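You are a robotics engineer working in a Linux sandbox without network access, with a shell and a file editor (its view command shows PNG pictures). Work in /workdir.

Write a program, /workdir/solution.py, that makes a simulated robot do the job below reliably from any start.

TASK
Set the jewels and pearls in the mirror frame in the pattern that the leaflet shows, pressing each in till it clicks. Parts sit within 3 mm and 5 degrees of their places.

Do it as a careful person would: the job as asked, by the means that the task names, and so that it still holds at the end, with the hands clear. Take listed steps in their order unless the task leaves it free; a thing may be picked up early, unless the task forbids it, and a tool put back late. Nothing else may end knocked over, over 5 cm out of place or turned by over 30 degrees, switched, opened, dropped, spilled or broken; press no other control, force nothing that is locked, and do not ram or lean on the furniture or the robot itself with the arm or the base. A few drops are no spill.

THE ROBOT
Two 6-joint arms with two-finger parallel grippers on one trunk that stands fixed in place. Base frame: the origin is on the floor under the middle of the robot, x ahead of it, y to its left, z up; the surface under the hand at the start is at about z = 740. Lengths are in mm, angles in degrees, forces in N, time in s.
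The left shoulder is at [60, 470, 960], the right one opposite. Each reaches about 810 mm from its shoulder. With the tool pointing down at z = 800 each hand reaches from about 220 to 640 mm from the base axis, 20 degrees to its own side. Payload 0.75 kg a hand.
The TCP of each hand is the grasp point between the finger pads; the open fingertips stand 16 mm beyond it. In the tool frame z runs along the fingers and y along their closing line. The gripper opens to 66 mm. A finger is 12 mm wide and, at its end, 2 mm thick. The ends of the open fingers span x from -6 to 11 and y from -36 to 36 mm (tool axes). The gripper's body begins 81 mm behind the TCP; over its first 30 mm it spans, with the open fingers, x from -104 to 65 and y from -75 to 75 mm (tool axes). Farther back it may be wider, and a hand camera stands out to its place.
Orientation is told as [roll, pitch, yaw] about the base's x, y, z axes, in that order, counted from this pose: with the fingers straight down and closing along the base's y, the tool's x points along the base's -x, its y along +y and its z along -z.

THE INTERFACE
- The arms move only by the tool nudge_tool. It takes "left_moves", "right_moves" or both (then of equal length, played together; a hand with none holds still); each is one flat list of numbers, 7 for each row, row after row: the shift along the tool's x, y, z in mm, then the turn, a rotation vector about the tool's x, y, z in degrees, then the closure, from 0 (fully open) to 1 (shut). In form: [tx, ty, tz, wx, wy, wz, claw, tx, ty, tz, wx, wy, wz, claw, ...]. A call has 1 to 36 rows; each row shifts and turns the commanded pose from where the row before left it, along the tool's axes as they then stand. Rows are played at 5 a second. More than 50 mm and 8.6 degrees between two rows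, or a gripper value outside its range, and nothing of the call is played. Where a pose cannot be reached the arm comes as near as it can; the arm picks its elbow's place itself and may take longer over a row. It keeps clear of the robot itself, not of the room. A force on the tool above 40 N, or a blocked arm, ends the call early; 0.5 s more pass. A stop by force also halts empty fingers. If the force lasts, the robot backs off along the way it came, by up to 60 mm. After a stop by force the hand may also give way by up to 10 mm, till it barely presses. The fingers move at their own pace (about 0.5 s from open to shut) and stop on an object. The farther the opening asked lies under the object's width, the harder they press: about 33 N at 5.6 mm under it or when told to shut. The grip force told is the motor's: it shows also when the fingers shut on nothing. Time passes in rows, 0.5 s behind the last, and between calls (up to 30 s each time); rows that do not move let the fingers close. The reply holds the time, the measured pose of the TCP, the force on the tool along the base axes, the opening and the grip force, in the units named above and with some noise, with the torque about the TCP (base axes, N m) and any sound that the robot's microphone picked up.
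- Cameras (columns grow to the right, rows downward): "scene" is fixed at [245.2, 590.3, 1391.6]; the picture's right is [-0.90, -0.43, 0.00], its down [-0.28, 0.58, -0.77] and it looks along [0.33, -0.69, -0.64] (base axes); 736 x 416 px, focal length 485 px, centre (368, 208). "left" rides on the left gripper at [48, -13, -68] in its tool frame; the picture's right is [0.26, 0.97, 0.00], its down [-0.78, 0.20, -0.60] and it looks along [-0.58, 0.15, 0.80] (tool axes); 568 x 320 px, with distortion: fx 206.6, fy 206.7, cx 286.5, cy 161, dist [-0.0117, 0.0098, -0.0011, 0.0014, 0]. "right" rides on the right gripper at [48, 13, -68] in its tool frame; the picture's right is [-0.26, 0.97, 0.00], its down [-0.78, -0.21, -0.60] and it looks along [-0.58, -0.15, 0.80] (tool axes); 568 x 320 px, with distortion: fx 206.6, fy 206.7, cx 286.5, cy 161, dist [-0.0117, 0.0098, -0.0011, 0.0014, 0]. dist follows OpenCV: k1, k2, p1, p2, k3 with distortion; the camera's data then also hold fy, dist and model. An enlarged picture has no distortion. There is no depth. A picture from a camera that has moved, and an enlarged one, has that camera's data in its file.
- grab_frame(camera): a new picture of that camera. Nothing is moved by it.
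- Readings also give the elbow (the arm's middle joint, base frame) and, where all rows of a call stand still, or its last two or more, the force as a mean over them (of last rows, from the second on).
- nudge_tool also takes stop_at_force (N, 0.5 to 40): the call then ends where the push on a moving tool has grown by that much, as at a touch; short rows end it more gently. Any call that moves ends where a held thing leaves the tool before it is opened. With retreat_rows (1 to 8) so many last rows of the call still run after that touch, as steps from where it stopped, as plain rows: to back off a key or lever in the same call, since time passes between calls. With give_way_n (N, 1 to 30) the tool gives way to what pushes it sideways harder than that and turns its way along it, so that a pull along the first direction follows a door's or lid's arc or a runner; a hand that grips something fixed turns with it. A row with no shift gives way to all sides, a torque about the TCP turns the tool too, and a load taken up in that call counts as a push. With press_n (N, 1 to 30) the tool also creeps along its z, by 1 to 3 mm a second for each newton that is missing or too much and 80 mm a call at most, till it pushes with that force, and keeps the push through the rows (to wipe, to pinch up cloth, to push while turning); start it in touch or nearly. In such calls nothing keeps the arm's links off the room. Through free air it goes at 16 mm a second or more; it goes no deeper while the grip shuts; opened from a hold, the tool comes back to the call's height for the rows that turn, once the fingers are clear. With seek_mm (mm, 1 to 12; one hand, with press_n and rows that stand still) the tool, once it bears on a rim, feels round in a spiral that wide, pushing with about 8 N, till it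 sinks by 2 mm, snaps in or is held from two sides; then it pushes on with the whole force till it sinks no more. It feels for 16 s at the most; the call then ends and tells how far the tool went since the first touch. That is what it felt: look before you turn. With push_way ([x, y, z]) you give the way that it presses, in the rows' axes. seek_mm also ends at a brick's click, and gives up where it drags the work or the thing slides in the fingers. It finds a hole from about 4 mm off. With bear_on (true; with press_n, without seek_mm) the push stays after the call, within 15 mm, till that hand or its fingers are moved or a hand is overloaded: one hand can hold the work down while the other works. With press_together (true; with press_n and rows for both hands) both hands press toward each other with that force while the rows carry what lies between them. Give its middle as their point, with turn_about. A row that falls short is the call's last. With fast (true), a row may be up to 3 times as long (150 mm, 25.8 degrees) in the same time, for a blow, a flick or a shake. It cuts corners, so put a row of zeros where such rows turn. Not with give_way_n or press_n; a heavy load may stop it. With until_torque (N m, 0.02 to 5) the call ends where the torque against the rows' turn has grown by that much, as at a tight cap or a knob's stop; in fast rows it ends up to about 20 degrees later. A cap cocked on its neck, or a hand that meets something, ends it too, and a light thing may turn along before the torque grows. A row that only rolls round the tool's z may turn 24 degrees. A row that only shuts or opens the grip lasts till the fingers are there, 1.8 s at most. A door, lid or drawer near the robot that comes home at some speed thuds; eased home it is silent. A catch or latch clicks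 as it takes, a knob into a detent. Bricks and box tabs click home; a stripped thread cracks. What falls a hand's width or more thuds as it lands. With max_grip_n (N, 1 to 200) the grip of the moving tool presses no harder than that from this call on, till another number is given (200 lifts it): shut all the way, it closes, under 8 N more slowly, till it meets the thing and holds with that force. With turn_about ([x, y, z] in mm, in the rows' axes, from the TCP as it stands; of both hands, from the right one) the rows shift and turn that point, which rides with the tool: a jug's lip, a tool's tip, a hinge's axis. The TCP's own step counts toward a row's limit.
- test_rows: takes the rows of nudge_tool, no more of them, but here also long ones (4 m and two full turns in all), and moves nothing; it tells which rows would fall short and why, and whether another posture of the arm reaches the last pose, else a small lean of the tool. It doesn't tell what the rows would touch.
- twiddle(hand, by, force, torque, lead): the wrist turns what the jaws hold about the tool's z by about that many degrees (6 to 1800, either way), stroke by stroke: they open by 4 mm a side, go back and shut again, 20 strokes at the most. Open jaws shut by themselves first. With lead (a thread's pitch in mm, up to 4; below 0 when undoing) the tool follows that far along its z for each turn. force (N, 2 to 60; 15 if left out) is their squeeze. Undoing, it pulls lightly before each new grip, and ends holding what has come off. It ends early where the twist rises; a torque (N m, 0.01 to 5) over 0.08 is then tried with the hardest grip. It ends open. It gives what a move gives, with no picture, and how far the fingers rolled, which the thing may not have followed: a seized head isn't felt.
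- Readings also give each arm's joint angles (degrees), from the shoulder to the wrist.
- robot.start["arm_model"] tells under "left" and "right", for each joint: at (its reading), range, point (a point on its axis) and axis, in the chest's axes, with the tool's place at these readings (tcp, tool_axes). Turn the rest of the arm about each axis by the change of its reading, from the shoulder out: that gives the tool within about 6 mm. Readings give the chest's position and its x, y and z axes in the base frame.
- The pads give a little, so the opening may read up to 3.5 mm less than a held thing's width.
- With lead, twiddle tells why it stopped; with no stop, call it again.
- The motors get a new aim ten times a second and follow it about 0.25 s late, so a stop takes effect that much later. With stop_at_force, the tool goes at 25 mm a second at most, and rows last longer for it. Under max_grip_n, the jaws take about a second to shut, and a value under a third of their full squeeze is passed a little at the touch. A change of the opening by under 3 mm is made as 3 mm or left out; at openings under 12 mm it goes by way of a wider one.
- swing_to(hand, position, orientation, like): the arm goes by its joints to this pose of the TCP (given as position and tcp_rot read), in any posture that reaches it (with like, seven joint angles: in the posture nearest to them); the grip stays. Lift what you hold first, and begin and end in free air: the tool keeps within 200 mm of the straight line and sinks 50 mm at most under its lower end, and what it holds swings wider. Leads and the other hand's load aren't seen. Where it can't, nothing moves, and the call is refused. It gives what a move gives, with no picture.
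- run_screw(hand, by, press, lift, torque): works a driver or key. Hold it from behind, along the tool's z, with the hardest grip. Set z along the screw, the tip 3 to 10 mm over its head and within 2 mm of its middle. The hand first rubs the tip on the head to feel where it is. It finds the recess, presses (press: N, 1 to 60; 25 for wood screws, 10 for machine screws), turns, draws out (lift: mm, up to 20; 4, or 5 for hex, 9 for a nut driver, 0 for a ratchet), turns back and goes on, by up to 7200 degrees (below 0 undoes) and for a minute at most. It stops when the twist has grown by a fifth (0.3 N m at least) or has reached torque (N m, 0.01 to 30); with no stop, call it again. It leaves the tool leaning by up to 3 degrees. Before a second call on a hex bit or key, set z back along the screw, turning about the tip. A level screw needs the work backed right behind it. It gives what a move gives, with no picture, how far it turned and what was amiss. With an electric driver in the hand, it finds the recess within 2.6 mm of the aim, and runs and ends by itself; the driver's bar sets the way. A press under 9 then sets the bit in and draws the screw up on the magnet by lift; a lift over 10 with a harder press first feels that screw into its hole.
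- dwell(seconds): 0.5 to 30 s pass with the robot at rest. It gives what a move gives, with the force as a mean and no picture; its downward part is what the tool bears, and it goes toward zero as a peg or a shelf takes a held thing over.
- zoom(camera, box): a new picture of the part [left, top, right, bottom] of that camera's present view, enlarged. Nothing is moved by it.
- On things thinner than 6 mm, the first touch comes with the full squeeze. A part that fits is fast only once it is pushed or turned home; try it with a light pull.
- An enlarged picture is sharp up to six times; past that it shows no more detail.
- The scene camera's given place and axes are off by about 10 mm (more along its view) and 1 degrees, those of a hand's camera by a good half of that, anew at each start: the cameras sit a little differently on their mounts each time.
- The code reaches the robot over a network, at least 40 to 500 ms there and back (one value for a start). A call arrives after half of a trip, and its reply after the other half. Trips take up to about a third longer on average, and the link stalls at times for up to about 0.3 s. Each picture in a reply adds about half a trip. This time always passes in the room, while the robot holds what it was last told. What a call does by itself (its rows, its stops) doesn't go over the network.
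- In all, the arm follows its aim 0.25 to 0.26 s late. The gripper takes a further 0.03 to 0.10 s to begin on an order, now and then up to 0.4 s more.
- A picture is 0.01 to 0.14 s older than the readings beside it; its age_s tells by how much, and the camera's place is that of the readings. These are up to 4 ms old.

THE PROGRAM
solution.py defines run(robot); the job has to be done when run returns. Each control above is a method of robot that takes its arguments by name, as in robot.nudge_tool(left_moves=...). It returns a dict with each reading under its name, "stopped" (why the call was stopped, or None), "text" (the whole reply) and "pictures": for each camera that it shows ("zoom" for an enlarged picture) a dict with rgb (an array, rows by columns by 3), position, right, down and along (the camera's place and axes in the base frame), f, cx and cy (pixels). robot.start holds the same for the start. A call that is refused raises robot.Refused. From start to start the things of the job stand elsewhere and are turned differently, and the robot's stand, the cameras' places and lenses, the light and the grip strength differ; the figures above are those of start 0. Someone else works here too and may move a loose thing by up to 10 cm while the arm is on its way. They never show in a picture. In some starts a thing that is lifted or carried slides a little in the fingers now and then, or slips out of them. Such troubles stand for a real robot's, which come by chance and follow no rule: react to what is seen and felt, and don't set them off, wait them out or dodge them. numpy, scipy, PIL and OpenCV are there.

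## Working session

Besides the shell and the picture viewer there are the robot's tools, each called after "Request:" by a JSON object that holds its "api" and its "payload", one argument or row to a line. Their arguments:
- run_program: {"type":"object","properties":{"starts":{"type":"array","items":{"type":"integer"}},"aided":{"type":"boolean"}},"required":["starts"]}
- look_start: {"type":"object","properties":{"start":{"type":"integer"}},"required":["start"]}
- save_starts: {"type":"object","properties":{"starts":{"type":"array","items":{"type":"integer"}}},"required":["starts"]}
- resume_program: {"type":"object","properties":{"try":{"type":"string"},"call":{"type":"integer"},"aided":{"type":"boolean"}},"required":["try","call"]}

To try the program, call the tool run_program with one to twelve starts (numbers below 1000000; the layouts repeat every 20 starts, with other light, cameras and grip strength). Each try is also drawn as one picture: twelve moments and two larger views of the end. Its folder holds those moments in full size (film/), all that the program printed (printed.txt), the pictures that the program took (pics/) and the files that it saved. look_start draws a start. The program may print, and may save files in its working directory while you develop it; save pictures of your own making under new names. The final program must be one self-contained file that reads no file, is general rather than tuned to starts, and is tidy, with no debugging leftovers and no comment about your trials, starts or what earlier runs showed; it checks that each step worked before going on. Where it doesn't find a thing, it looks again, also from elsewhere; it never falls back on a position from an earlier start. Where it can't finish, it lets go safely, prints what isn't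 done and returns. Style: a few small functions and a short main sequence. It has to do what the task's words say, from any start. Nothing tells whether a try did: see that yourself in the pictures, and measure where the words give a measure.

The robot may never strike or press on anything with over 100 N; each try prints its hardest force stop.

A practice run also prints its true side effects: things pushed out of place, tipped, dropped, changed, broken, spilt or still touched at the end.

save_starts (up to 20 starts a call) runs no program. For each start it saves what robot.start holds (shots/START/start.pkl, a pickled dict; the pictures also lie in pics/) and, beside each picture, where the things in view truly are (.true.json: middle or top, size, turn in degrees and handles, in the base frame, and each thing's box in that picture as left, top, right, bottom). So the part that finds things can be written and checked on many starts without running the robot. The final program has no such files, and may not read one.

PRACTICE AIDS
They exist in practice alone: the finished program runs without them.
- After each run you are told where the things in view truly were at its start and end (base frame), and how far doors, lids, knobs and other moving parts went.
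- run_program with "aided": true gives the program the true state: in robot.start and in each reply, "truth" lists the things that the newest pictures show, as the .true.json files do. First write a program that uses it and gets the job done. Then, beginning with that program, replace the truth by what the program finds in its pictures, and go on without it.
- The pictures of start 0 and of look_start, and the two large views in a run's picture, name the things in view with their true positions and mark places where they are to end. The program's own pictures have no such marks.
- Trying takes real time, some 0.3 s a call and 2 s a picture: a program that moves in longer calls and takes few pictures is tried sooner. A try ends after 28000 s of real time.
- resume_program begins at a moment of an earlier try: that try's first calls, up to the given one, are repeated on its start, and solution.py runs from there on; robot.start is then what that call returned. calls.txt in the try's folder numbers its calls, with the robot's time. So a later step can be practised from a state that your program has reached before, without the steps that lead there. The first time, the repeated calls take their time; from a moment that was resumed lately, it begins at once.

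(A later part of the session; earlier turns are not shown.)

```bash
cd /workdir && cat dev/p1.py
```

```text
"""Sets the jewels and pearls in the mirror frame in the pattern that the leaflet shows.

The scene camera reads the leaflet and finds the frame and the loose jewels. The frame is drawn
within easy reach; each jewel is taken, aimed and pressed under the eye of a hand camera till it
snaps; then the frame is pushed back. Poses are 4 x 4 matrices in the base frame; a step is a
shift (mm) followed by a rotation vector (degrees).
"""
import itertools
import re
from collections import Counter, namedtuple
from contextlib import suppress

import cv2
import numpy as np
from numpy.linalg import inv, norm
from scipy.ndimage import gaussian_filter1d, maximum_filter1d
from scipy.optimize import linear_sum_assignment
from scipy.spatial.transform import Rotation

# The kit. The frame's origin is its middle, level with the rims; its x points to the crest.
STEPS = ("purple", "pearl", "pink", "blue")
SQUARE = ("purple",)
SOCKETS = [s for s in itertools.product(range(-2, 3), repeat=2) if 2 in np.abs(s)]
PITCH, HALF_FRAME, RIM_HEIGHT, MIRROR_DEPTH, SEAT_DEPTH = 40.0, 100.0, 14.0, 2.0, 3.5
ROUND_RIM, SQUARE_RIM, HALF_RIM = 14.65, 14.1, 1.0
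HUES = {"pink": 26, "purple": 57, "blue": 152}  # directions in the plane of log(R/G), log(B/G)
YAWS = {"purple": (0, 22, -22, 45), "pearl": (0,), "pink": (0, 15), "blue": (0, 15)}  # worth trying in a fit

# The robot.
TIP = np.array([7.5, 0, 16])  # the fingertips' corner that is lowest when the tool leans out
DOWN = np.diag([-1.0, 1, -1])
UP = np.array([0.0, 0, 1])
TABLE = 740.0
SAG = 22.0  # by how much the tool may hang under its command
CREEP = 1.0  # by how much it creeps outward as it touches down
STIFFNESS = np.array([1100, 5500, 5000, 500, 800, 300])  # of the joints, N mm for each degree
FRICTION = np.array([0.1, 0.85, 0.5, 0.15, 0.15, 0.15])  # degrees by which each joint trails
OFFSETS = (0.7, 0.7, 0.7, 2.5, 2.5, 2.5, 0.5, 0.5, 0.5, 2, 2, 2, 0.6, 0.6, 0.6)  # see Arm.predict

# The way of working.
WORK_SPOT = np.array([489.0, 2])  # with its middle here, every socket of the frame is within reach
TILTS = np.arange(0, 38, 2)  # how far the tool may lean out
GRIP_HEIGHT = 6.5  # of the fingertips over a jewel's foot
CARRY_HEIGHT = 30.0  # of the fingertips over the rims
OPEN, WIDE, LOOSE = 66.0, 46.0, 33.0  # openings: the full one, to go round a jewel, to let it go
HOOK_PLAY = 9.0  # of shut fingertips in a socket
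TOO_FAR = 500.0  # the cost of a move that can't be made

Jewel = namedtuple("Jewel", "kind pose")
Fit = namedtuple("Fit", "support pose step information")
Stance = namedtuple("Stance", "cost azimuth tilt")
Move = namedtuple("Move", "cost arm jewel socket")
Contact = namedtuple("Contact", "command z")


class Stuck(Exception):
    """The job can't go on."""


# ---------------------------------------------------------------- geometry

def pose(rotation=np.eye(3), position=(0, 0, 0)):
    T = np.eye(4)
    T[:3, :3], T[:3, 3] = rotation, position
    return T


def turn(vector):
    return Rotation.from_rotvec(vector, degrees=True).as_matrix()


def upright(position, yaw=0.0):
    return pose(turn(UP * yaw), position)


def heading(vector):
    return np.degrees(np.arctan2(vector[1], vector[0]))


def lean(T):
    return np.degrees(np.arccos(np.clip(T[2, 2], -1, 1)))


def gap(A, B):
    return norm(A[:2, 3] - B[:2, 3])


def same(a, b, within=28):
    return a.kind == b.kind and gap(a.pose, b.pose) < within


def apply(T, points):
    return np.asarray(points, float) @ T[:3, :3].T + T[:3, 3]


def unit(v):
    return v / norm(v, axis=-1, keepdims=True)


def shifted(T, shift):
    return pose(T[:3, :3], T[:3, 3] + shift)


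def stepped(T, step, pivot):
    R = turn(step[3:])
    return pose(R, pivot - R @ pivot + step[:3]) @ T


def nudged(tool, step):
    return stepped(tool, step, apply(tool, TIP))


def difference(A, B, point):
    """The step that takes pose B to pose A, at a point that rides with them."""
    rotation = Rotation.from_matrix(A[:3, :3] @ B[:3, :3].T).as_rotvec(degrees=True)
    return np.r_[apply(A, point) - apply(B, point), rotation]


def spread(*deviations):
    return np.diag(np.square(deviations))


def ring(radius, z, count, phase=0):
    a = np.radians(phase + np.arange(count) * 360 / count)
    return np.stack([radius * np.cos(a), radius * np.sin(a), np.full(count, z)], -1)


def jewel_shape(kind):
    """Corner points of a jewel that stands on the origin."""
    if kind in SQUARE:
        return np.array([[sx * a * half, sy * b * half, z]
                         for half, z in ((11.5, 0), (11.5, 12.5), (9.3, 16.2), (6, 19))
                         for a, b in ((1, 0.852), (0.852, 1)) for sx in (-1, 1) for sy in (-1, 1)])
    if kind == "pearl":
        dome = [ring(12 * np.cos(a) ** 1.21, 11.7 + 9.3 * np.sin(a) ** 1.21, 36)
                for a in np.radians(np.arange(0, 90, 9))]
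        return np.vstack([ring(12, 0, 36)] + dome)
    return np.vstack([ring(12.1, 0, 12), ring(12.1, 12.1, 12), ring(9.5, 16.6, 12, 15), ring(5.7, 19, 12)])


def rim_shape():
    """Points along the middle of the sockets' rims, and their outward directions."""
    points, normals, around = [], [], ring(1, 0, 36)
    for i, j in SOCKETS:
        centre = np.array([i, j, 0]) * PITCH
        if abs(i) == abs(j):
            for n, along in itertools.product(around[::9], np.linspace(-11, 11, 9)):
                points.append(centre + SQUARE_RIM * n + along * np.cross(n, UP))
                normals.append(n)
        else:
            points += list(centre + ROUND_RIM * around)
            normals += list(around)
    return np.array(points), np.array(normals)


def finger_shape(sign, opening, backs, thick=0.17):
    """Corner points of a finger in the tool frame, at these distances behind its end."""
    return np.array([[2.5 + a * (5.6 + 0.3 * b), sign * (opening / 2 + y), 16.6 - b]
                     for b in backs for a in (-1, 1) for y in (-0.6, 1.9 + thick * b)])


SHAPES = {kind: jewel_shape(kind) for kind in STEPS}
RIMS = rim_shape()


# ---------------------------------------------------------------- pictures

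def camera_pose(picture):
    u, _, v = np.linalg.svd(np.array([picture["right"], picture["down"], picture["along"]], float).T)
    return pose(u @ v, picture["position"])


class View:
    """A picture with its camera's pose and a mask of what is not hidden in it."""

    def __init__(self, picture, T=None):
        self.rgb = cv2.GaussianBlur(picture["rgb"].astype(np.float32), (0, 0), 0.8)
        self.raw = picture["rgb"]  #D
        self.f, self.centre = picture["f"], np.array([picture["cx"], picture["cy"]]) - 0.5
        self.T = camera_pose(picture) if T is None else T
        self.eye = self.T[:3, 3]
        self.free = np.ones(self.rgb.shape[:2], np.float32)

    def project(self, points):
        c = apply(inv(self.T), points)
        return self.centre + self.f * c[..., :2] / np.maximum(c[..., 2:], 1e-3)

    def sample(self, points):
        """The colours seen at a 2-d array of points, and whether each is in plain view."""
        uv = np.clip(self.project(points), -1e4, 1e4).astype(np.float32)
        rgb, free = (cv2.remap(image, uv[..., 0], uv[..., 1], cv2.INTER_LINEAR) for image in (self.rgb, self.free))
        return rgb, free > 0.99

    def faces(self, place):
        """Whether the camera looks down on the place steeply enough to tell where it is."""
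        return norm(place[:2] - self.eye[:2]) < 2.7 * (self.eye[2] - place[2])

    def shows(self, place):
        """Whether a jewel standing there would be in plain view."""
        return self.faces(place) and self.sample(place + np.array([ring(14, 0, 8), ring(14, 20, 8)]))[1].all()

    def hide(self, points):
        points = points[apply(inv(self.T), points)[:, 2] > 5]
        if len(points) > 2:
            cv2.fillConvexPoly(self.free, cv2.convexHull(np.round(self.project(points)).astype(np.int32)), 0)

    def from_above(self, z, cell):
        """The reachable part of the plane at height z as a map: its points, colours and mask."""
        x, y = np.mgrid[250:800:cell, -550:550:cell]
        points = np.stack([x, y, np.full_like(x, z)], -1)
        rgb, free = self.sample(points)
        return points, balanced(rgb, rgb[free]), free


def chroma(rgb):
    log = np.log(rgb + 12)
    return log[..., [0, 2]] - log[..., 1:2]


def balanced(rgb, surroundings):
    """Takes out the colour cast, given surroundings that are mostly grey."""
    cast = np.clip(np.median(chroma(surroundings.reshape(-1, 3)), axis=0), -0.25, 0.25)
    return (rgb + 12) * np.exp([-cast[0], 0, -cast[1]]).astype(np.float32) - 11


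def likeness(rgb, kind, strict=3.0):
    """How much each colour looks like gold, like white or like a coloured jewel, from 0 to 1."""
    c = chroma(rgb)
    if kind == "gold":
        return np.clip((-c[..., 1] - 0.22) / 0.2, 0, 1)
    if kind == "pearl":
        return np.clip((0.3 - norm(c, axis=-1)) / 0.1, 0, 1)
    along, across = np.moveaxis(c @ turn(UP * HUES[kind])[:2, :2], -1, 0)
    return np.clip((along - strict * abs(across) - 0.05) / 0.2, 0, 1)


def disc(size):
    return cv2.getStructuringElement(cv2.MORPH_ELLIPSE, (size, size))


def blobs(mask, least, most):
    """Middles (column, row) and boxes' sizes of the patches with an area in this range."""
    _, _, stats, middles = cv2.connectedComponentsWithStats(mask.astype(np.uint8))
    keep = [k for k in range(1, len(stats)) if least <= stats[k, 4] <= most]
    return middles[keep], stats[keep, 2:4]


def find_frame(view, z):
    """The rough pose of the frame: the best match of a gold border with a crest, or None."""
    cell = 2.5
    points, rgb, free = view.from_above(z, cell)
    gold = ((likeness(rgb, "gold") - 0.4) * free).astype(np.float32)
    grid = np.stack(np.mgrid[-165:165.1:cell, -165:165.1:cell], -1)
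    best = (0.2, None)
    for yaw in range(0, 360, 4):
        x, y = np.moveaxis(grid @ turn(UP * yaw)[:2, :2], -1, 0)
        out = np.maximum(abs(x), abs(y))
        plate = (out > 60) & (out < HALF_FRAME) | (x > HALF_FRAME) & (np.hypot(x - 88, y) < 42)
        template = np.where(plate, 1.0, -1.0 * ((out > HALF_FRAME) & (out < 132)))
        match = cv2.filter2D(gold, -1, template / plate.sum(), borderType=cv2.BORDER_CONSTANT)
        if match.max() > best[0]:
            best = (match.max(), upright(points.reshape(-1, 3)[match.argmax()], yaw))
    note("   find_frame", best[0])  #D
    return best[1]


def find_jewels(view, z):
    """Kinds and rough places of the jewel-sized patches on the plane at height z."""
    points, rgb, free = view.from_above(z + 11, 1.0)
    light = np.clip(rgb.mean(-1), 0, 255).astype(np.uint8)
    found = []
    for kind in STEPS:
        mask = (likeness(rgb, kind) > 0.5) & free
        if kind == "pearl":
            mask &= light > 1.35 * cv2.morphologyEx(light, cv2.MORPH_OPEN, disc(37)) + 10
        mask = cv2.morphologyEx(mask.astype(np.uint8), cv2.MORPH_CLOSE, disc(3))
        for (column, row), size in zip(*blobs(cv2.morphologyEx(mask, cv2.MORPH_OPEN, disc(11)), 200, 1400)):
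            around = np.round(ring(size.max() / 2 + 9, 0, 24)[:, :2] + [row, column]).astype(int)
            around = light[tuple(np.clip(around, 0, np.array(light.shape) - 1).T)]
            alone = np.percentile(around, 90) < 0.7 * light[int(row), int(column)]
            if size.min() > 14 and size.max() < 70 and (alone or kind != "pearl"):
                found.append((kind, points[0, 0] + [row, column, -11]))
    return found


def colourful_spots(view):
    """The picture's places (column, row) where gold and all the jewels' colours lie close together."""
    rgb = balanced(view.rgb, view.rgb[view.rgb.mean(-1) > np.percentile(view.rgb.mean(-1), 85)])
    mix = np.prod([cv2.GaussianBlur(likeness(rgb, kind, 1.0), (0, 0), 10) for kind in ("gold", *HUES)], 0)
    mix *= cv2.GaussianBlur(rgb.mean(-1), (0, 0), 20) ** 6
    rows, columns = np.nonzero((mix == cv2.dilate(mix, disc(41))) & (mix > 0))
    return np.stack([columns, rows], -1)[np.argsort(-mix[rows, columns])[:3]]


def read_pattern(view):
    """Finds the leaflet's drawing of the full frame by its purple corners: {socket: kind}, or None."""
    rgb = balanced(view.rgb, view.rgb[view.rgb.mean(-1) > np.percentile(view.rgb.mean(-1), 70)])
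    maps = {kind: cv2.blur(likeness(rgb, kind), (3, 3)) for kind in STEPS + ("gold",)}
    corners = blobs(maps["purple"] > 0.5, 8, 2500)[0]
    best = (0.0, None)
    for a, b, d in itertools.permutations(corners, 3):
        (bx, by), (dx, dy) = b - a, d - a
        sides = sorted([np.hypot(bx, by), np.hypot(dx, dy)])
        if sides[1] > 2.5 * sides[0] or bx * dy - by * dx < 0.5 * sides[0] * sides[1]:
            continue
        gaps = norm(corners - (b + d - a), axis=1)
        if gaps.min() < 0.25 * sides[0]:
            H = cv2.getPerspectiveTransform(np.float32([[2, 2], [2, -2], [-2, -2], [-2, 2]]),
                                            np.float32([a, b, corners[gaps.argmin()], d]))
            best = max(best, rate_drawing(maps, H), key=lambda rated: rated[0])
    note("   pattern", best[0])  #D
    return best[1]


def rate_drawing(maps, H):
    """How well the grid H covers a full frame with its crest ahead, and the pattern that it shows."""
    def at(kind, spots):
        uv = cv2.perspectiveTransform(np.float32([spots]), H)
        return cv2.remap(maps[kind], uv[..., 0], uv[..., 1], cv2.INTER_LINEAR)[0]

    votes = np.array([at(kind, SOCKETS) for kind in STEPS])
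    beyond = np.array([[x, y] for x in (2.65, 2.8, 2.95) for y in (-0.4, 0, 0.4)])
    crest = [at("gold", beyond @ turn(UP * yaw)[:2, :2]).mean() for yaw in (0, 90, 180, 270)]
    border = at("gold", [[s * 2.35, t] for s in (-1, 1) for t in (-1.5, -0.5, 0.5, 1.5)]).mean()
    if votes.max(0).min() < 0.4 or border < 0.4 or crest[0] < max(crest[1:]) + 0.15:
        return 0.0, None
    return votes.max(0).mean() + border + crest[0], {s: STEPS[k] for s, k in zip(SOCKETS, votes.argmax(0))}


def find_mount(view, opening):
    """The camera's true pose in the tool frame, from the open fingertips against a light ground."""
    x, y = np.mgrid[30:-10:-0.1, -55:55:0.1]
    rgb, free = view.sample(np.stack([x, y, np.full_like(x, TIP[2])], -1))
    grey = rgb.mean(-1)
    dark = free & (grey < 0.55 * np.median(grey[free & (abs(y) < 15)]))
    corners, offsets = [], np.arange(-9.5, 10) / 10
    for sign in (-1, 1):
        count, labels, stats, _ = cv2.connectedComponentsWithStats((dark & (y * sign > 12)).astype(np.uint8))
        if count < 2:
            return None
        inward = np.where(labels == 1 + stats[1:, 4].argmax(), x - 0.5 * sign * y, -np.inf)
        i, j = np.unravel_index(inward.argmax(), x.shape)
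        if not 10 <= i < len(x) - 60 or abs(y[i, j]) > 50:
            return None
        across = np.diff(grey[i + 10:i + 60, j - 10:j + 11].mean(0)) ** 2
        along = np.diff(grey[i - 10:i + 11, j + sign * 8 - 2:j + sign * 8 + 3].mean(1)) ** 2
        corners.append([x[i, j] - along @ offsets / along.sum(), y[i, j] + across @ offsets / across.sum(), TIP[2]])
    a, b = np.array(corners) - view.eye
    twist, scale = 90 - heading(b - a), opening / norm(b - a)
    if abs(twist) > 5 or abs(scale - 1) > 0.2:
        return None
    return pose(turn(UP * twist) @ view.T[:3, :3], TIP - turn(UP * twist) @ (a + b) / 2 * scale)


# ---------------------------------------------------------------- fitting shapes to edges

def align(scores, offsets, J, noise, cov, centre, blur, tries):
    """The step that lays model points on their edges.

    scores[p, k] tells how much of an edge lies offsets[k] from point p; J turns a step into the
    points' offsets; centre and cov describe the step's prior. Several first guesses are refined
    from coarse to fine. Gives the best step, the trust in each point and the information gained.
    """
    prior, rows, cell = inv(cov), np.arange(len(J)), offsets[1] - offsets[0]
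    steps = np.random.default_rng(0).standard_normal((tries, 6)) @ np.linalg.cholesky(cov).T + centre
    steps[0] = 0
    JJ = (J[:, :, None] * J[:, None]).reshape(len(J), 36)
    for width in np.geomspace(blur, cell, 6):
        kernel = np.exp(-0.5 * ((offsets[:, None] - offsets) / width) ** 2)
        mass = scores @ kernel
        mean, trust = (scores * offsets) @ kernel / (mass + 1e-9), mass / (mass + 0.6)
        trust[:, [0, -1]] = 0
        for _ in range(4):
            at = np.clip(np.round((steps @ J.T - offsets[0]) / cell).astype(int), 0, len(offsets) - 1)
            weight = trust[rows, at] / (width ** 2 + noise ** 2) / 3
            H = (weight @ JJ).reshape(-1, 6, 6) + prior
            steps = np.linalg.solve(H, ((weight * mean[rows, at]) @ J + prior @ centre)[..., None])[..., 0]
    best = (trust[rows, at].sum(1) - 0.5 * ((steps - centre) @ prior * (steps - centre)).sum(1)).argmax()
    return steps[best], trust[rows, at[best]], H[best] - prior


def refine(edges, guess, pivot, cov, rounds, total):
    """Improves a step from the guess in rounds of (reach, blur, tries); edges(pose, reach) scores the picture."""
    for reach, blur, tries in rounds:
        points, normals, noise, offsets, scores = edges(stepped(guess, total, pivot), reach)
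        if len(points) < 15:
            return Fit(0.0, guess, 0 * total, None)
        J = np.hstack([normals, np.radians(np.cross(points - pivot - total[:3], normals))])
        step, trust, information = align(scores, offsets, J, noise, cov, -total, blur, tries)
        total = total + step
    support = trust.sum() / max(len(trust), 28) - 0.015 * np.log1p(total @ inv(cov) @ total)
    return Fit(support, stepped(guess, total, pivot), total, information)


def fit(edges, guess, pivot, cov, rounds, scatter, count):
    """The best of many refinements: from the guess, from steps scattered round it, and from near the best."""
    jumps = np.random.default_rng(0).standard_normal((count, 6)) @ np.linalg.cholesky(cov + scatter).T
    best = refine(edges, guess, pivot, cov, rounds, np.zeros(6))
    for k, jump in enumerate(jumps):
        first = jump if k < count / 2 else best.step + 0.35 * jump
        best = max(best, refine(edges, guess, pivot, cov, rounds, first), key=lambda f: f.support)
    return best


def profiles(view, points, normals, tangents, offsets, width):
    """Colours along a line through each point, and where these lines are in plain view."""
    lines = points[:, None] + offsets[:, None] * normals[:, None]
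    samples = [view.sample(lines + side * tangents[:, None]) for side in (0, -width, width)]
    return np.mean([rgb for rgb, _ in samples], 0), samples[0][1]


def ahead(profile, cells):
    return np.roll(profile, -cells, 1)


def rim_edges(view, frame, reach):
    """Scores for a silver band between gold across each visible piece of the rims."""
    points, normals = apply(frame, RIMS[0]), RIMS[1] @ frame[:3, :3].T
    tangents = np.cross(normals, frame[:3, 2])
    uv = view.project(points)
    a, b = unit(view.project(points + 0.1 * tangents) - uv + 1e-9), view.project(points + 0.1 * normals) - uv
    sharpness = 10 * np.abs(a[:, 0] * b[:, 1] - a[:, 1] * b[:, 0])
    keep = (sharpness > 0.7) & view.sample(points[None])[1][0]
    points, normals, tangents, sharpness = points[keep], normals[keep], tangents[keep], sharpness[keep]
    if not keep.any():
        return points, None, None, None, None
    cell = 0.2
    offsets, half = np.arange(-reach - 2, reach + 2 + cell / 2, cell), round(HALF_RIM / cell)
    rgb, free = profiles(view, points, normals, tangents, offsets, 0.5)
    log = np.log(gaussian_filter1d(rgb, 0.7, axis=1) + 15)
    gold = log[..., 0] - log[..., 2]
    more_gold, lighter = np.gradient(gold, cell, axis=1), np.gradient(log[..., 1], cell, axis=1)

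    def peaks(slope):
        strength = (slope * np.hypot(0.5, 1.5 / sharpness)[:, None] / 0.12) ** 2
        return strength / (1 + strength) * (slope / (maximum_filter1d(slope, 7, axis=1) + 1e-6)) ** 3

    outer = ahead(peaks(np.hypot(2 * np.maximum(more_gold, 0), 0.5 * lighter)), half)
    inner = ahead(peaks(np.hypot(2 * np.maximum(-more_gold, 0), 0.7 * lighter)), -half)
    silver = np.clip((np.maximum(ahead(gold, 2 * half), ahead(gold, -2 * half)) - gold + 0.05) / 0.25, 0, 1)
    scores = silver * (0.25 * outer + 0.15 * inner + 0.6 * outer * inner) * (free & ahead(free, 2 * half))
    sight, within = unit(np.cross(points - view.eye, tangents)), abs(offsets) <= reach
    return points, sight / (sight * normals).sum(1)[:, None], 0.4 / sharpness, offsets[within], scores[:, within]


def fit_frame(view, guess, pivot, cov):
    rounds = ((9, 1.2, 60), (4, 1, 15), (2.5, 0.8, 1), (2.5, 0.4, 1))
    return fit(lambda T, reach: rim_edges(view, T, reach), guess, pivot, cov, rounds, spread(6, 6, 4, 1, 1, 1.5), 40)


def outline(view, corners):
    """Points spread evenly along the silhouette of a convex body, and their outward directions."""
    hull = corners[cv2.convexHull(view.project(corners).astype(np.float32), returnPoints=False)[:, 0]]
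    hull = np.vstack([hull, hull[:1]])
    way = np.r_[0, np.cumsum(norm(np.diff(view.project(hull), axis=0), axis=1))]
    marks = (np.arange(90) + 0.5) / 90 * way[-1]
    points = np.stack([np.interp(marks, way, hull[:, k]) for k in range(3)], -1)
    normals = unit(np.cross(points - view.eye, np.diff(hull, axis=0)[np.searchsorted(way, marks) - 1]))
    return points, normals * np.sign((normals * (points - corners.mean(0))).sum(1))[:, None]


def jewel_edges(view, kind, T, reach):
    """Scores for the border between a jewel of this kind and its background, all round it."""
    points, normals = outline(view, apply(T, SHAPES[kind]))
    keep = view.sample(points[None])[1][0]
    points, normals = points[keep], normals[keep]
    if not keep.any():
        return points, None, None, None, None
    cell, pixel = 0.1, norm(points.mean(0) - view.eye) / view.f
    offsets, k = np.arange(-reach - 1, reach + 1 + cell / 2, cell), int(np.clip(np.hypot(0.25, 2.5 * pixel) / cell, 3, 10))
    rgb, free = profiles(view, points, normals, unit(np.cross(normals, points - view.eye)), offsets, 0.3)
    rgb = gaussian_filter1d(rgb, 1, axis=1)
    slope = np.gradient(np.log(rgb + 15), axis=1) * k
    jump = norm(slope - np.median([ahead(slope, -k), ahead(slope, k), 0 * slope], axis=0), axis=-1)
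    edge = jump ** 2 / (jump ** 2 + 0.06 ** 2) * (jump / (maximum_filter1d(jump, 2 * k + 1, axis=1) + 1e-6)) ** 6
    if kind == "pearl":
        light, gold = np.log(rgb.mean(-1) + 12), chroma(rgb) @ [1, -1]
        contrast = np.maximum(ahead(light, -2 * k) - ahead(light, k), ahead(gold, k) - ahead(gold, -k))
        calm = 1 / (1 + (norm(ahead(slope, k + 1), axis=-1) / 0.06) ** 2)
        fitting = np.clip(0.4 + 3 * contrast, 0.3, 1) * (0.15 + 0.85 * calm)
    else:
        like = likeness(rgb, kind, 1.3)
        fitting = (0.1 + 0.9 * ahead(like, -k)) * (1 - 0.9 * ahead(like, k + 2))
    scores, within = edge * fitting * (ahead(free, k) & ahead(free, -k)), abs(offsets) <= reach
    return points, normals, np.full(len(points), 0.3 * pixel), offsets[within], scores[:, within]


def fit_jewel(view, kind, guess, cov, yaws=(0,)):
    reach = np.clip(1 + 2.2 * np.sqrt(cov[0, 0]), 3, 10)
    rounds = ((reach, min(reach / 3, 2), 50), (1.5, 0.5, 1), (1, 0.25, 1), (1, 0.15, 1))
    fits = [fit(lambda T, r: jewel_edges(view, kind, T, r), guess @ upright((0, 0, 0), yaw),
                apply(guess, 9 * UP), cov, rounds, spread(2, 2, 2, 1, 1, 1), 12) for yaw in yaws]
    return max(fits, key=lambda f: f.support)
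```

```bash
cd /workdir && sed -n 1,480p dev/p2.py
```

```text
# ---------------------------------------------------------------- an arm

def tool_pose(tip, azimuth, tilt):
    """The tool with its fingertips at a point, leaning out by tilt toward the azimuth."""
    R = turn(UP * azimuth) @ turn([0, -tilt, 0]) @ DOWN
    return pose(R, np.asarray(tip, float) - R @ TIP)


def pinch_pose(base, stance, height=GRIP_HEIGHT):
    """The tool with the ends of its fingers centred on the axis of a pose, this high along it."""
    back = (5 - 3.5 * min(1, stance.tilt / 20)) * np.cos(np.radians(stance.tilt))
    local = stance.azimuth - heading(base[:, 0])
    return base @ tool_pose(turn(UP * local) @ [-back, 0, height], local, stance.tilt)


def zoom(robot, camera, middle, half):
    """An enlarged picture round a place (column, row), half high to each side."""
    size = np.array(robot.start["pictures"][camera]["rgb"].shape[1::-1])
    half = size / 2 * np.clip(2 * half / size[1], 1 / 6, 1)
    middle = np.clip(middle, half, size - half)
    box = np.round([*(middle - half), *(middle + half)]).astype(int).tolist()
    return robot.zoom(camera=camera, box=box)["pictures"]["zoom"]


class Belief:
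    """The sockets that have clicked, and a Kalman filter for the frame's pose and the arms' offsets."""

    def __init__(self):
        self.x, self.P = np.zeros(34), spread(20, 20, 6, 3, *OFFSETS, *OFFSETS)
        self.x[2] = TABLE + RIM_HEIGHT + 7
        self.clicked = set()

    @property
    def frame(self):
        return upright(self.x[:3], self.x[3])

    def socket(self, socket, frame=None):
        return (self.frame if frame is None else frame) @ upright((*np.multiply(socket, PITCH), 0))

    def place_frame(self, T):
        self.x[[0, 1, 3]] = T[0, 3], T[1, 3], heading(T[:, 0])

    def doubt_frame(self, mm, degrees):
        self.P[:4, :4] += spread(mm, mm, 0, degrees)

    def learn(self, H, surprise, noise):
        gain = self.P @ H.T @ inv(H @ self.P @ H.T + noise)
        self.x, self.P = self.x + gain @ surprise, self.P - gain @ H @ self.P
        self.P[4:, 4:] += 0.001 * spread(*OFFSETS, *OFFSETS)

    def hear(self, sounds, tool):
        """A snap is a jewel going home next to the tool; a pop is one coming out again."""
        for sound in re.findall("snap|pop", sounds):
            sockets = self.clicked if sound == "pop" else set(SOCKETS) - self.clicked
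            self.clicked ^= set(sorted(sockets, key=lambda s: gap(self.socket(s), tool))[:1])


class Arm:
    """One arm with its hand camera. Goals are true poses; the soft joints' lag is made up for."""

    def __init__(self, robot, side, belief):
        self.robot, self.side, self.belief = robot, side, belief
        self.sign, self.slot = (1, slice(4, 19)) if side == "left" else (-1, slice(19, 34))
        model, self.joints = robot.start["arm_model"][side], [0, 1, 3, 4, 5, 6]
        self.home = np.array(model["at"])[self.joints]
        self.pivots = np.array(model["point"])[self.joints] + robot.start["chest position"]
        self.axes = unit(np.array(model["axis"])[self.joints])
        self.shoulder, elbow, wrist = self.pivots[[1, 2, 4]]
        self.upper, self.fore = norm(elbow - self.shoulder), norm(wrist - elbow)
        self.hand = norm(np.add(model["tcp"], robot.start["chest position"]) - wrist)
        self.lowest = np.degrees(np.arcsin(unit(elbow - self.shoulder)[2])) + self.home[1] - model["range"][1][1]
        self.update(robot.start)
        self.command, self.opening, self.camera = self.read, OPEN, robot.start["pictures"][side]
        self.mount = inv(self.read) @ camera_pose(self.camera)

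    def update(self, reply):
        rotation = Rotation.from_euler("xyz", reply[f"{self.side}_tcp_rot"], degrees=True).as_matrix()
        self.read = pose(rotation @ DOWN, reply[f"{self.side}_position"])
        self.angles = np.array(reply[f"{self.side}_joint angles"])[self.joints]
        self.width, self.load = reply[f"{self.side}_grip_width"], reply[f"{self.side}_force"][2]
        self.belief.hear(str(reply.get("heard")), self.read)

    def chain(self, angles):
        """How the tool has moved from its home, and the steps that a degree of each joint gives."""
        T, pivots, axes = np.eye(4), [], []
        for pivot, axis, angle in zip(self.pivots, self.axes, angles - self.home):
            pivots.append(apply(T, pivot))
            axes.append(T[:3, :3] @ axis)
            T = T @ stepped(np.eye(4), np.r_[0, 0, 0, axis * angle], pivot)
        return T, np.hstack([np.radians(np.cross(axes, apply(self.read, TIP) - pivots)), axes]).T

    def predict(self):
        """The tool's true pose, its change with each offset, and the play that no offset explains.

        The offsets: one for each joint, a sag of the three pitching joints, a shift and a turn.
        """
        x, (T, J) = self.belief.x[self.slot], self.chain(self.angles)
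        bend = np.eye(6, 9)
        bend[[1, 2, 4], [6, 7, 8]] = J[2, [1, 2, 4]] / [10, 6, 2]
        true = self.chain(self.angles + bend @ x[:9])[0] @ inv(T) @ self.read
        true = stepped(true, np.r_[x[9:12], true[:3, :3] @ x[12:]], apply(true, TIP))
        H = np.hstack([J @ bend, np.eye(6)])
        H[3:, 12:] = true[:3, :3]
        return true, H, J @ spread(0.1, 0.1, 0.1, 0.3, 0.3, 0.3) @ J.T + spread(0.4, 0.4, 0.4, 0.2, 0.2, 0.2)

    @property
    def true(self):
        return self.predict()[0]

    @property
    def tip(self):
        return apply(self.true, TIP)

    @property
    def holding(self):
        return self.opening == 0 and self.width > 12

    @property
    def nod(self):
        """The step by which the shoulder alone lifts the fingertips a millimetre."""
        step = self.chain(self.angles)[1][:, 1]
        return step / step[2]

    def miss(self, T):
        """The step by which the tool would pass T if the shoulder alone lowered it, and its height over T."""
        step = difference(T, self.true, TIP)
        return step - step[2] * self.nod, -step[2]

    def outward(self, T):
        return unit((T[:3, 3] - self.shoulder) * [1, 1, 0])

    def slack(self, T):
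        """How much farther the wrist could reach than it has to for T."""
        return self.upper + self.fore - norm(apply(T, -self.hand * UP) - self.shoulder)

    def strain(self, T):
        """0 for an easy pose; it grows near the end of the reach and where the wrist gets straight."""
        if self.slack(T) < 20:
            return np.inf
        wrist = apply(T, -self.hand * UP) - self.shoulder
        reach = norm(wrist)
        rise = np.arcsin(wrist[2] / reach) + np.arccos(
            (self.upper ** 2 + reach ** 2 - self.fore ** 2) / (2 * self.upper * reach))
        forearm = unit(wrist - self.upper * (np.cos(rise) * unit(wrist * [1, 1, 0]) + np.sin(rise) * UP))
        spare, bend = np.degrees(rise) - self.lowest, np.degrees(np.arccos(forearm @ T[:3, 2]))
        if spare < 5 or bend < 16 or T[2, 2] > forearm[2] * (forearm @ T[:3, 2]) - 0.03:
            return np.inf
        return 2 * max(0, 8 - spare) + 0.5 * max(0, 30 - bend)

    def play(self, path, rest=0):
        """Moves the command through (pose, mm a row) pairs; True if nothing stopped the arm."""
        rows, claw = [], 1 - self.opening / OPEN
        for goal, pace in path:
            step = difference(goal, self.command, (0, 0, 0))
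            count = int(np.ceil(max(1, norm(step[:3]) / pace, norm(step[3:]) / 7)))
            for _ in range(count):
                R = self.command[:3, :3]
                rows.append([*(step[:3] / count) @ R, *(step[3:] / count) @ R, claw])
                self.command = stepped(self.command, step / count, self.command[:3, 3])
        rows += [[0, 0, 0, 0, 0, 0, claw]] * rest
        for first in range(0, len(rows), 36):
            reply = self.robot.nudge_tool(**{f"{self.side}_moves": np.ravel(rows[first:first + 36]).tolist()})
            self.update(reply)
            trace(self, reply)  #D
            if reply["stopped"] or "out of reach" in reply["text"]:
                self.command = self.read
                return False
        return True

    def grip(self, opening):
        self.opening = opening
        self.play([], rest=3)

    def rise(self, z):
        for _ in range(4):
            if self.tip[2] < z:
                self.play([(nudged(self.command, (z + 10 - self.tip[2]) * self.nod), 14)])

    def lower(self, z):
        for _ in range(4):
            if self.tip[2] > z + 1.5:
                self.play([(nudged(self.command, min(-1.5, 0.8 * (z - self.tip[2])) * self.nod), 3)])

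    def travel(self, T, height, pace=35):
        """Goes up to the height, across to over T, and stays there."""
        above = shifted(T, max(0, height + 4 - apply(T, TIP)[2]) * UP)
        above = shifted(above, np.clip(self.slack(above) - 25, 0, SAG) * UP)
        for attempt in range(4):
            held = self.holding
            self.rise(height)
            if attempt == 2:
                self.swing_home()
            if self.play([(nudged(self.read, difference(above, self.true, TIP)), pace)]) or held != self.holding:
                return
        raise Stuck(f"the {self.side} arm can't get to {apply(T, TIP).round()}")

    def swing_home(self):
        """Takes the arm by its joints out of a posture in which straight moves fail."""
        start = [self.robot.start[f"{self.side}_{name}"] for name in ("position", "tcp_rot", "joint angles")]
        self.update(self.robot.swing_to(hand=self.side, position=start[0], orientation=start[1], like=start[2]))
        self.command = self.read

    def settle(self, T, height, tolerance, tries=5):
        """Comes to rest this high over T, from the same side each time so that the joints' friction repeats."""
        out = self.outward(T)
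        for gain in (1, 0.8, 0.5, 0.4, 0.4)[:tries]:
            goal = nudged(self.command, gain * (difference(T, self.true, TIP) + height * self.nod))
            start = nudged(goal, np.r_[22 * UP - 5 * out + 4 * np.cross(UP, out), goal[:3, :3] @ [1, 0, 1]])
            if not self.play([(start, 25), (shifted(goal, 8 * UP), 8), (goal, 4)], rest=1):
                return
            aside, over = self.miss(T)
            if norm(aside[:2]) < tolerance and norm(aside[3:]) < 1.5 and -2.5 < over - height < 5:
                return

    def touch(self, z):
        """Goes down till the tool bears on something near height z."""
        command, top, nod = self.command, self.tip[2], self.nod
        for down in np.arange(2.5, top - z + 10, 2.5):
            if not self.play([(nudged(command, -down * nod), 3)]):
                return Contact(self.command, self.tip[2])
            if down - (top - self.tip[2]) > (3 if self.tip[2] < z + 2.5 else 7):
                break
        return Contact(nudged(command, (self.tip[2] - top) * nod), self.tip[2])

    def loaded(self, T, force, way=-UP):
        """The command for a tool that came down on T to go on along way and to exert this force.

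        Each joint is asked for its share of the force, and for its friction where it turns back.
        """
        home, J = self.chain(self.angles)
        before, after = (np.sign(np.linalg.solve(J, np.r_[v, 0, 0, 0])) for v in (-UP, way))
        extra = np.degrees(force @ J[:3]) / STIFFNESS + FRICTION * (after - before)
        return self.chain(self.angles + extra)[0] @ inv(home) @ T

    def push(self, contact, force):
        """Bears straight down on what was touched, following it as it sinks; True unless stopped."""
        sunk = shifted(contact.command, min(0, self.tip[2] - contact.z) * UP)
        return self.play([(self.loaded(sunk, -force * UP), 6)], rest=2)

    def shove(self, contact, shift, down):
        """Drags what the fingertips are hooked in, with just the force it takes; gives how far they took it."""
        start, moved, force = self.tip, np.zeros(3), 3
        for _ in range(30):
            rest = shift - moved
            if rest @ unit(shift) < 2.5 or force > 25:
                break
            way = unit(rest)
            goal = shifted(contact.command, moved + min(norm(rest), 7) * way)
            went = self.play([(self.loaded(goal, force * way - down * UP, way), 8)])
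            step = (self.tip - start) * [1, 1, 0] - moved
            if not went or norm(step) > 20:
                break
            moved = moved + step
            force, down = force + 1.5 * (norm(step) < 3), min(down + 1.5 * (self.tip[2] > start[2] + 1), 12)
        self.play([(shifted(contact.command, (self.tip - start) * [1, 1, 0]), 10)])
        return moved

    def look(self, centre=None, radius=None):
        """A picture of the whole view, or of the surroundings of a point, with the fingers masked."""
        true, size = self.true, np.array(self.camera["rgb"].shape[1::-1])
        middle, half = size / 2, size[1] / 2
        if centre is not None:
            middle = View(self.camera, true @ self.mount).project(centre)
            half = self.camera["f"] * radius / max(apply(inv(true @ self.mount), centre)[2], 30)
        view = View(zoom(self.robot, self.side, middle, half), true @ self.mount)
        view.tool = true  #D
        for sign in (-1, 1):
            view.hide(apply(true, finger_shape(sign, self.width, range(0, 80, 6))))
            view.hide(apply(true, finger_shape(sign, self.width, range(46, 80, 6), 0.42)))
        return view

    def park(self, x=265, height=65):
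        self.travel(tool_pose((x, self.sign * 330, TABLE + height), -self.sign * 40, 0), TABLE + 60)

    def calibrate(self):
        """Measures where the camera truly sits on the hand."""
        for x, height in ((265, 60), (290, 55), (240, 80), (320, 100)):
            self.park(x, height)
            view = self.look(apply(self.true, (2, 0, TIP[2])), 30)
            view.free[:], view.T, view.eye = 1, self.mount, self.mount[:3, 3]
            mount = find_mount(view, self.width)
            if mount is not None and norm(mount[:3, 3] - self.mount[:3, 3]) < 20:
                self.mount = mount
                note("mount", mount[:3, 3])  #D
                return
        raise Stuck(f"the {self.side} camera doesn't make out its fingertips")


# ---------------------------------------------------------------- the job

class Job:
    def __init__(self, robot):
        self.robot, self.belief = robot, Belief()
        self.arms = [Arm(robot, side, self.belief) for side in ("left", "right")]
        self.active, self.scene_error, self.origin = None, np.zeros(3), None
        self.pattern, self.filled, self.loose, self.misses = {}, set(), [], []

    @property
    def ground(self):
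        return self.belief.x[2] - RIM_HEIGHT

    @property
    def safe(self):
        return self.belief.x[2] + CARRY_HEIGHT

    def seated(self, socket):
        return Jewel(self.pattern[socket], shifted(self.belief.socket(socket), -SEAT_DEPTH * UP))

    def on_frame(self, place):
        return abs(apply(inv(self.belief.frame), place)[:2]).max() < HALF_FRAME

    def use(self, arm):
        """Gets the other arm out of the way."""
        if self.active not in (None, arm):
            self.active.park()
        self.active = arm

    # ---- looking

    def scene(self, centre=None, radius=None):
        """The scene camera's picture, or an enlarged part of it round a point."""
        T = shifted(camera_pose(self.robot.start["pictures"]["scene"]), self.scene_error)
        if centre is None:
            return View(self.robot.grab_frame(camera="scene")["pictures"]["scene"], T)
        whole = View(self.robot.start["pictures"]["scene"], T)
        return View(zoom(self.robot, "scene", whole.project(centre), whole.f * radius / norm(centre - whole.eye)), T)

    def lookouts(self, spots=(None,)):
        """Wide views of the work: the scene camera's of these spots, then each hand's from high up."""
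        self.use(None)
        for spot in spots:
            yield self.scene(spot, 210)
        for (x, y, azimuth, tilt), arm in itertools.product(((530, 230, -15, 4), (480, 90, -25, 16)), self.arms):
            self.use(arm)
            arm.opening = OPEN
            arm.travel(tool_pose((x, arm.sign * y, TABLE + 150), arm.sign * azimuth, tilt), self.safe)
            yield arm.look()

    def read_leaflet(self):
        for view in self.lookouts():
            for spot in colourful_spots(view):
                pattern = read_pattern(View(zoom(self.robot, self.active.side if self.active else "scene", spot, 65)))
                if pattern:
                    self.pattern = pattern
                    note("pattern", [pattern[s] for s in SOCKETS])  #D
                    return
        raise Stuck("the leaflet's pattern can't be read")

    def locate_frame(self):
        for view in self.lookouts():
            frame = find_frame(view, self.belief.x[2] - SEAT_DEPTH)
            if frame is not None:
                self.belief.place_frame(frame)
                self.belief.doubt_frame(8, 3)
                return
        raise Stuck("the frame can't be found")

    def see_frame(self, arm, view, guess=None):
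        """Fits the rims in a hand's view and learns from it: the frame as it lies by the hand, or None."""
        true, sensitivity, play = arm.predict()
        tip, frame, H = apply(true, TIP), self.belief.frame, np.zeros((6, 34))
        H[:3, :3], H[:, arm.slot] = np.eye(3), -sensitivity
        H[:, 3] = np.r_[np.radians(np.cross(UP, tip - frame[:3, 3])), UP]
        for socket in self.filled:
            shape = SHAPES[self.pattern[socket]] * [1.04, 1.04, 1] - 0.7 * SEAT_DEPTH * UP
            view.hide(apply(self.belief.socket(socket, guess), shape))
        cov = H @ self.belief.P @ H.T + play
        if guess is None:
            found = fit_frame(view, frame, tip, 2 * cov + spread(1.5, 1.5, 1, 0.4, 0.4, 0.4))
        else:
            found = fit_frame(view, guess, tip, spread(6, 6, 6, 3, 3, 3))
        surprise = difference(found.pose, frame, apply(inv(frame), tip))
        note("   frame", surprise, found.support, picture(view, found.pose))  #D
        if found.support < 0.39:
            return None
        noise = inv(found.information + 1e-3 * np.eye(6))
        if surprise @ inv(cov + noise) @ surprise > 25:
            self.belief.doubt_frame(norm(surprise[:2]) / 2, abs(surprise[5]) / 2)
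        self.belief.learn(H, surprise, play + noise)
        return arm.true @ inv(true) @ found.pose

    def sight_frame(self, arm):
        """Finds the frame afresh with a hand's camera, from above and then from close by."""
        self.use(arm)
        for attempt, (back, height) in enumerate(((50, 90), (10, 70), (80, 120), (30, 100), (0, 110))):
            if attempt == 3:
                self.locate_frame()
                self.use(arm)
            self.visit(arm, back, height)
            if self.see_frame(arm, arm.look()) is None:
                self.belief.doubt_frame(5, 2)
                view = arm.look()
                guess = find_frame(view, self.belief.x[2] - SEAT_DEPTH)
                if guess is None:
                    continue
                quarters = round((self.belief.x[3] - heading(guess[:, 0])) / 90)
                if self.see_frame(arm, view, guess @ upright(SEAT_DEPTH * UP, 90 * quarters)) is None:
                    continue
            self.visit(arm, 40 - 10 * attempt, CARRY_HEIGHT)
            if self.see_frame(arm, arm.look()) is not None:
                return
        raise Stuck("the hand's camera doesn't make out the frame")

    def visit(self, arm, back, height):
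        """Takes the hand over the frame, on the line from its middle to the shoulder."""
        way = arm.outward(self.belief.frame)
        for tilt, more in sorted(itertools.product(TILTS, (0, 30, 60, 90)), key=sum):
            T = tool_pose(self.belief.x[:3] - (back + more) * way + height * UP, heading(way), tilt)
            if arm.strain(shifted(T, SAG * UP)) < 2:
                return arm.travel(T, self.safe)
        raise Stuck("the frame is out of reach")

    def see_jewel(self, arm, jewel, cov, yaws=(0,), view=None):
        """The jewel as the hand's camera finds it near the given pose, or None."""
        view = view or arm.look(apply(jewel.pose, 9 * UP), 22 + 3 * np.sqrt(cov[0, 0]))
        found = fit_jewel(view, jewel.kind, jewel.pose, cov, yaws)
        if found.support < 0.3:
            wider = fit_jewel(view, jewel.kind, jewel.pose, 9 * cov, yaws)
            found = wider if wider.support > found.support + 0.06 else found
        note("   jewel", found.pose[:3, 3], found.step, found.support, "in hand", (inv(arm.true) @ found.pose)[:3, 3], picture(view, None, [(jewel.kind, found.pose)]), truth(self.robot, jewel.kind, arm, False))  #D
        return Jewel(jewel.kind, found.pose) if found.support > 0.2 else None

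    def spot(self, view):
        """Brings the list of loose jewels up to date with what a view shows."""
        found = [Jewel(kind, upright(place, self.belief.x[3])) for kind, place in find_jewels(view, self.ground)
                 if view.faces(place) and not self.on_frame(place)]
        found = [j for j in found if not any(same(j, self.seated(s), 35) for s in self.filled)]
        self.loose = found + [j for j in self.loose if not any(same(j, f) for f in found)
                              and (self.on_frame(j.pose[:3, 3]) or not view.shows(j.pose[:3, 3]))]
        note("   spot", len(self.loose), [(j.kind[:2], *j.pose[:2, 3].round().astype(int).tolist()) for j in found], picture(view, None))  #D

    def survey(self, kinds):
        """Lists the loose jewels, looking from more places till those that are needed are seen."""
        needed = Counter(kind for s, kind in self.pattern.items() if kind in kinds and s not in self.filled)
        self.loose, spots = [], [np.array([530, y, self.ground]) for y in (0, 250, -250)]
        for count, view in enumerate(self.lookouts(spots), 1):
            self.spot(view)
            if count >= len(spots) and not needed - Counter(j.kind for j in self.loose if not self.doubted(j)):
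                return

    def doubted(self, jewel):
        """How often a jewel has been tried for in vain at this place."""
        return sum(same(j, jewel, 20) for j in self.misses)

    # ---- planning

    def stances(self, arm, base, opening, square):
        """For each tilt, the best way to pinch at base, clear of the frame and the jewels, and square to it if told."""
        radial, yaw = heading(arm.outward(base)), heading(base[:, 0])
        if square:
            azimuths = radial + (yaw - radial) % 90 - np.array([0, 90])
        else:
            azimuths = radial + np.array([0, -15, 15, -30, 30, -45, 45])
        hand = np.vstack([finger_shape(s, opening, (0, 8, 16, 24)) for s in (-1, 1)]
                         + [[[66, y - arm.sign * 13, -55] for y in (-22, 0, 22)]])
        others = self.loose + [self.seated(s) for s in self.filled]
        tops = np.array([j.pose[:3, 3] + 21 * UP for j in others if gap(j.pose, base) > 15]
                        + [self.belief.socket(np.multiply(s, 1.08))[:3, 3] - 3 * UP for s in SOCKETS])

        def rate(azimuth, tilt):
            T = pinch_pose(base, Stance(0, azimuth, tilt))
            offsets = apply(T, hand)[:, None] - tops
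            room = np.maximum(norm(offsets[..., :2], axis=-1) - 13, offsets[..., 2]).min()
            strain = max(arm.strain(T), arm.strain(shifted(T, CARRY_HEIGHT * UP)))
            return Stance(strain + tilt / 2 + tilt ** 2 / 60 + 0.06 * abs(azimuth - radial) + 3 * max(0, 4 - room),
                          azimuth, tilt)

        return [min(rate(azimuth, tilt) for azimuth in azimuths) for tilt in TILTS]

    def easiest(self, T, square=False):
        """The stance and arm that bring shut fingertips to T most easily."""
        options = [(min(self.stances(arm, T, 0, square)), arm) for arm in self.arms]
        return min(options, key=lambda option: option[0].cost - 3 * (option[1] is self.active))

    def carry_plan(self, arm, jewel, socket):
        """The cost and the two stances, of equal tilt, to take the jewel and to set it in the socket."""
        pairs = zip(self.stances(arm, jewel.pose, WIDE, jewel.kind in SQUARE),
                    self.stances(arm, self.belief.socket(socket), LOOSE, jewel.kind in SQUARE))
```

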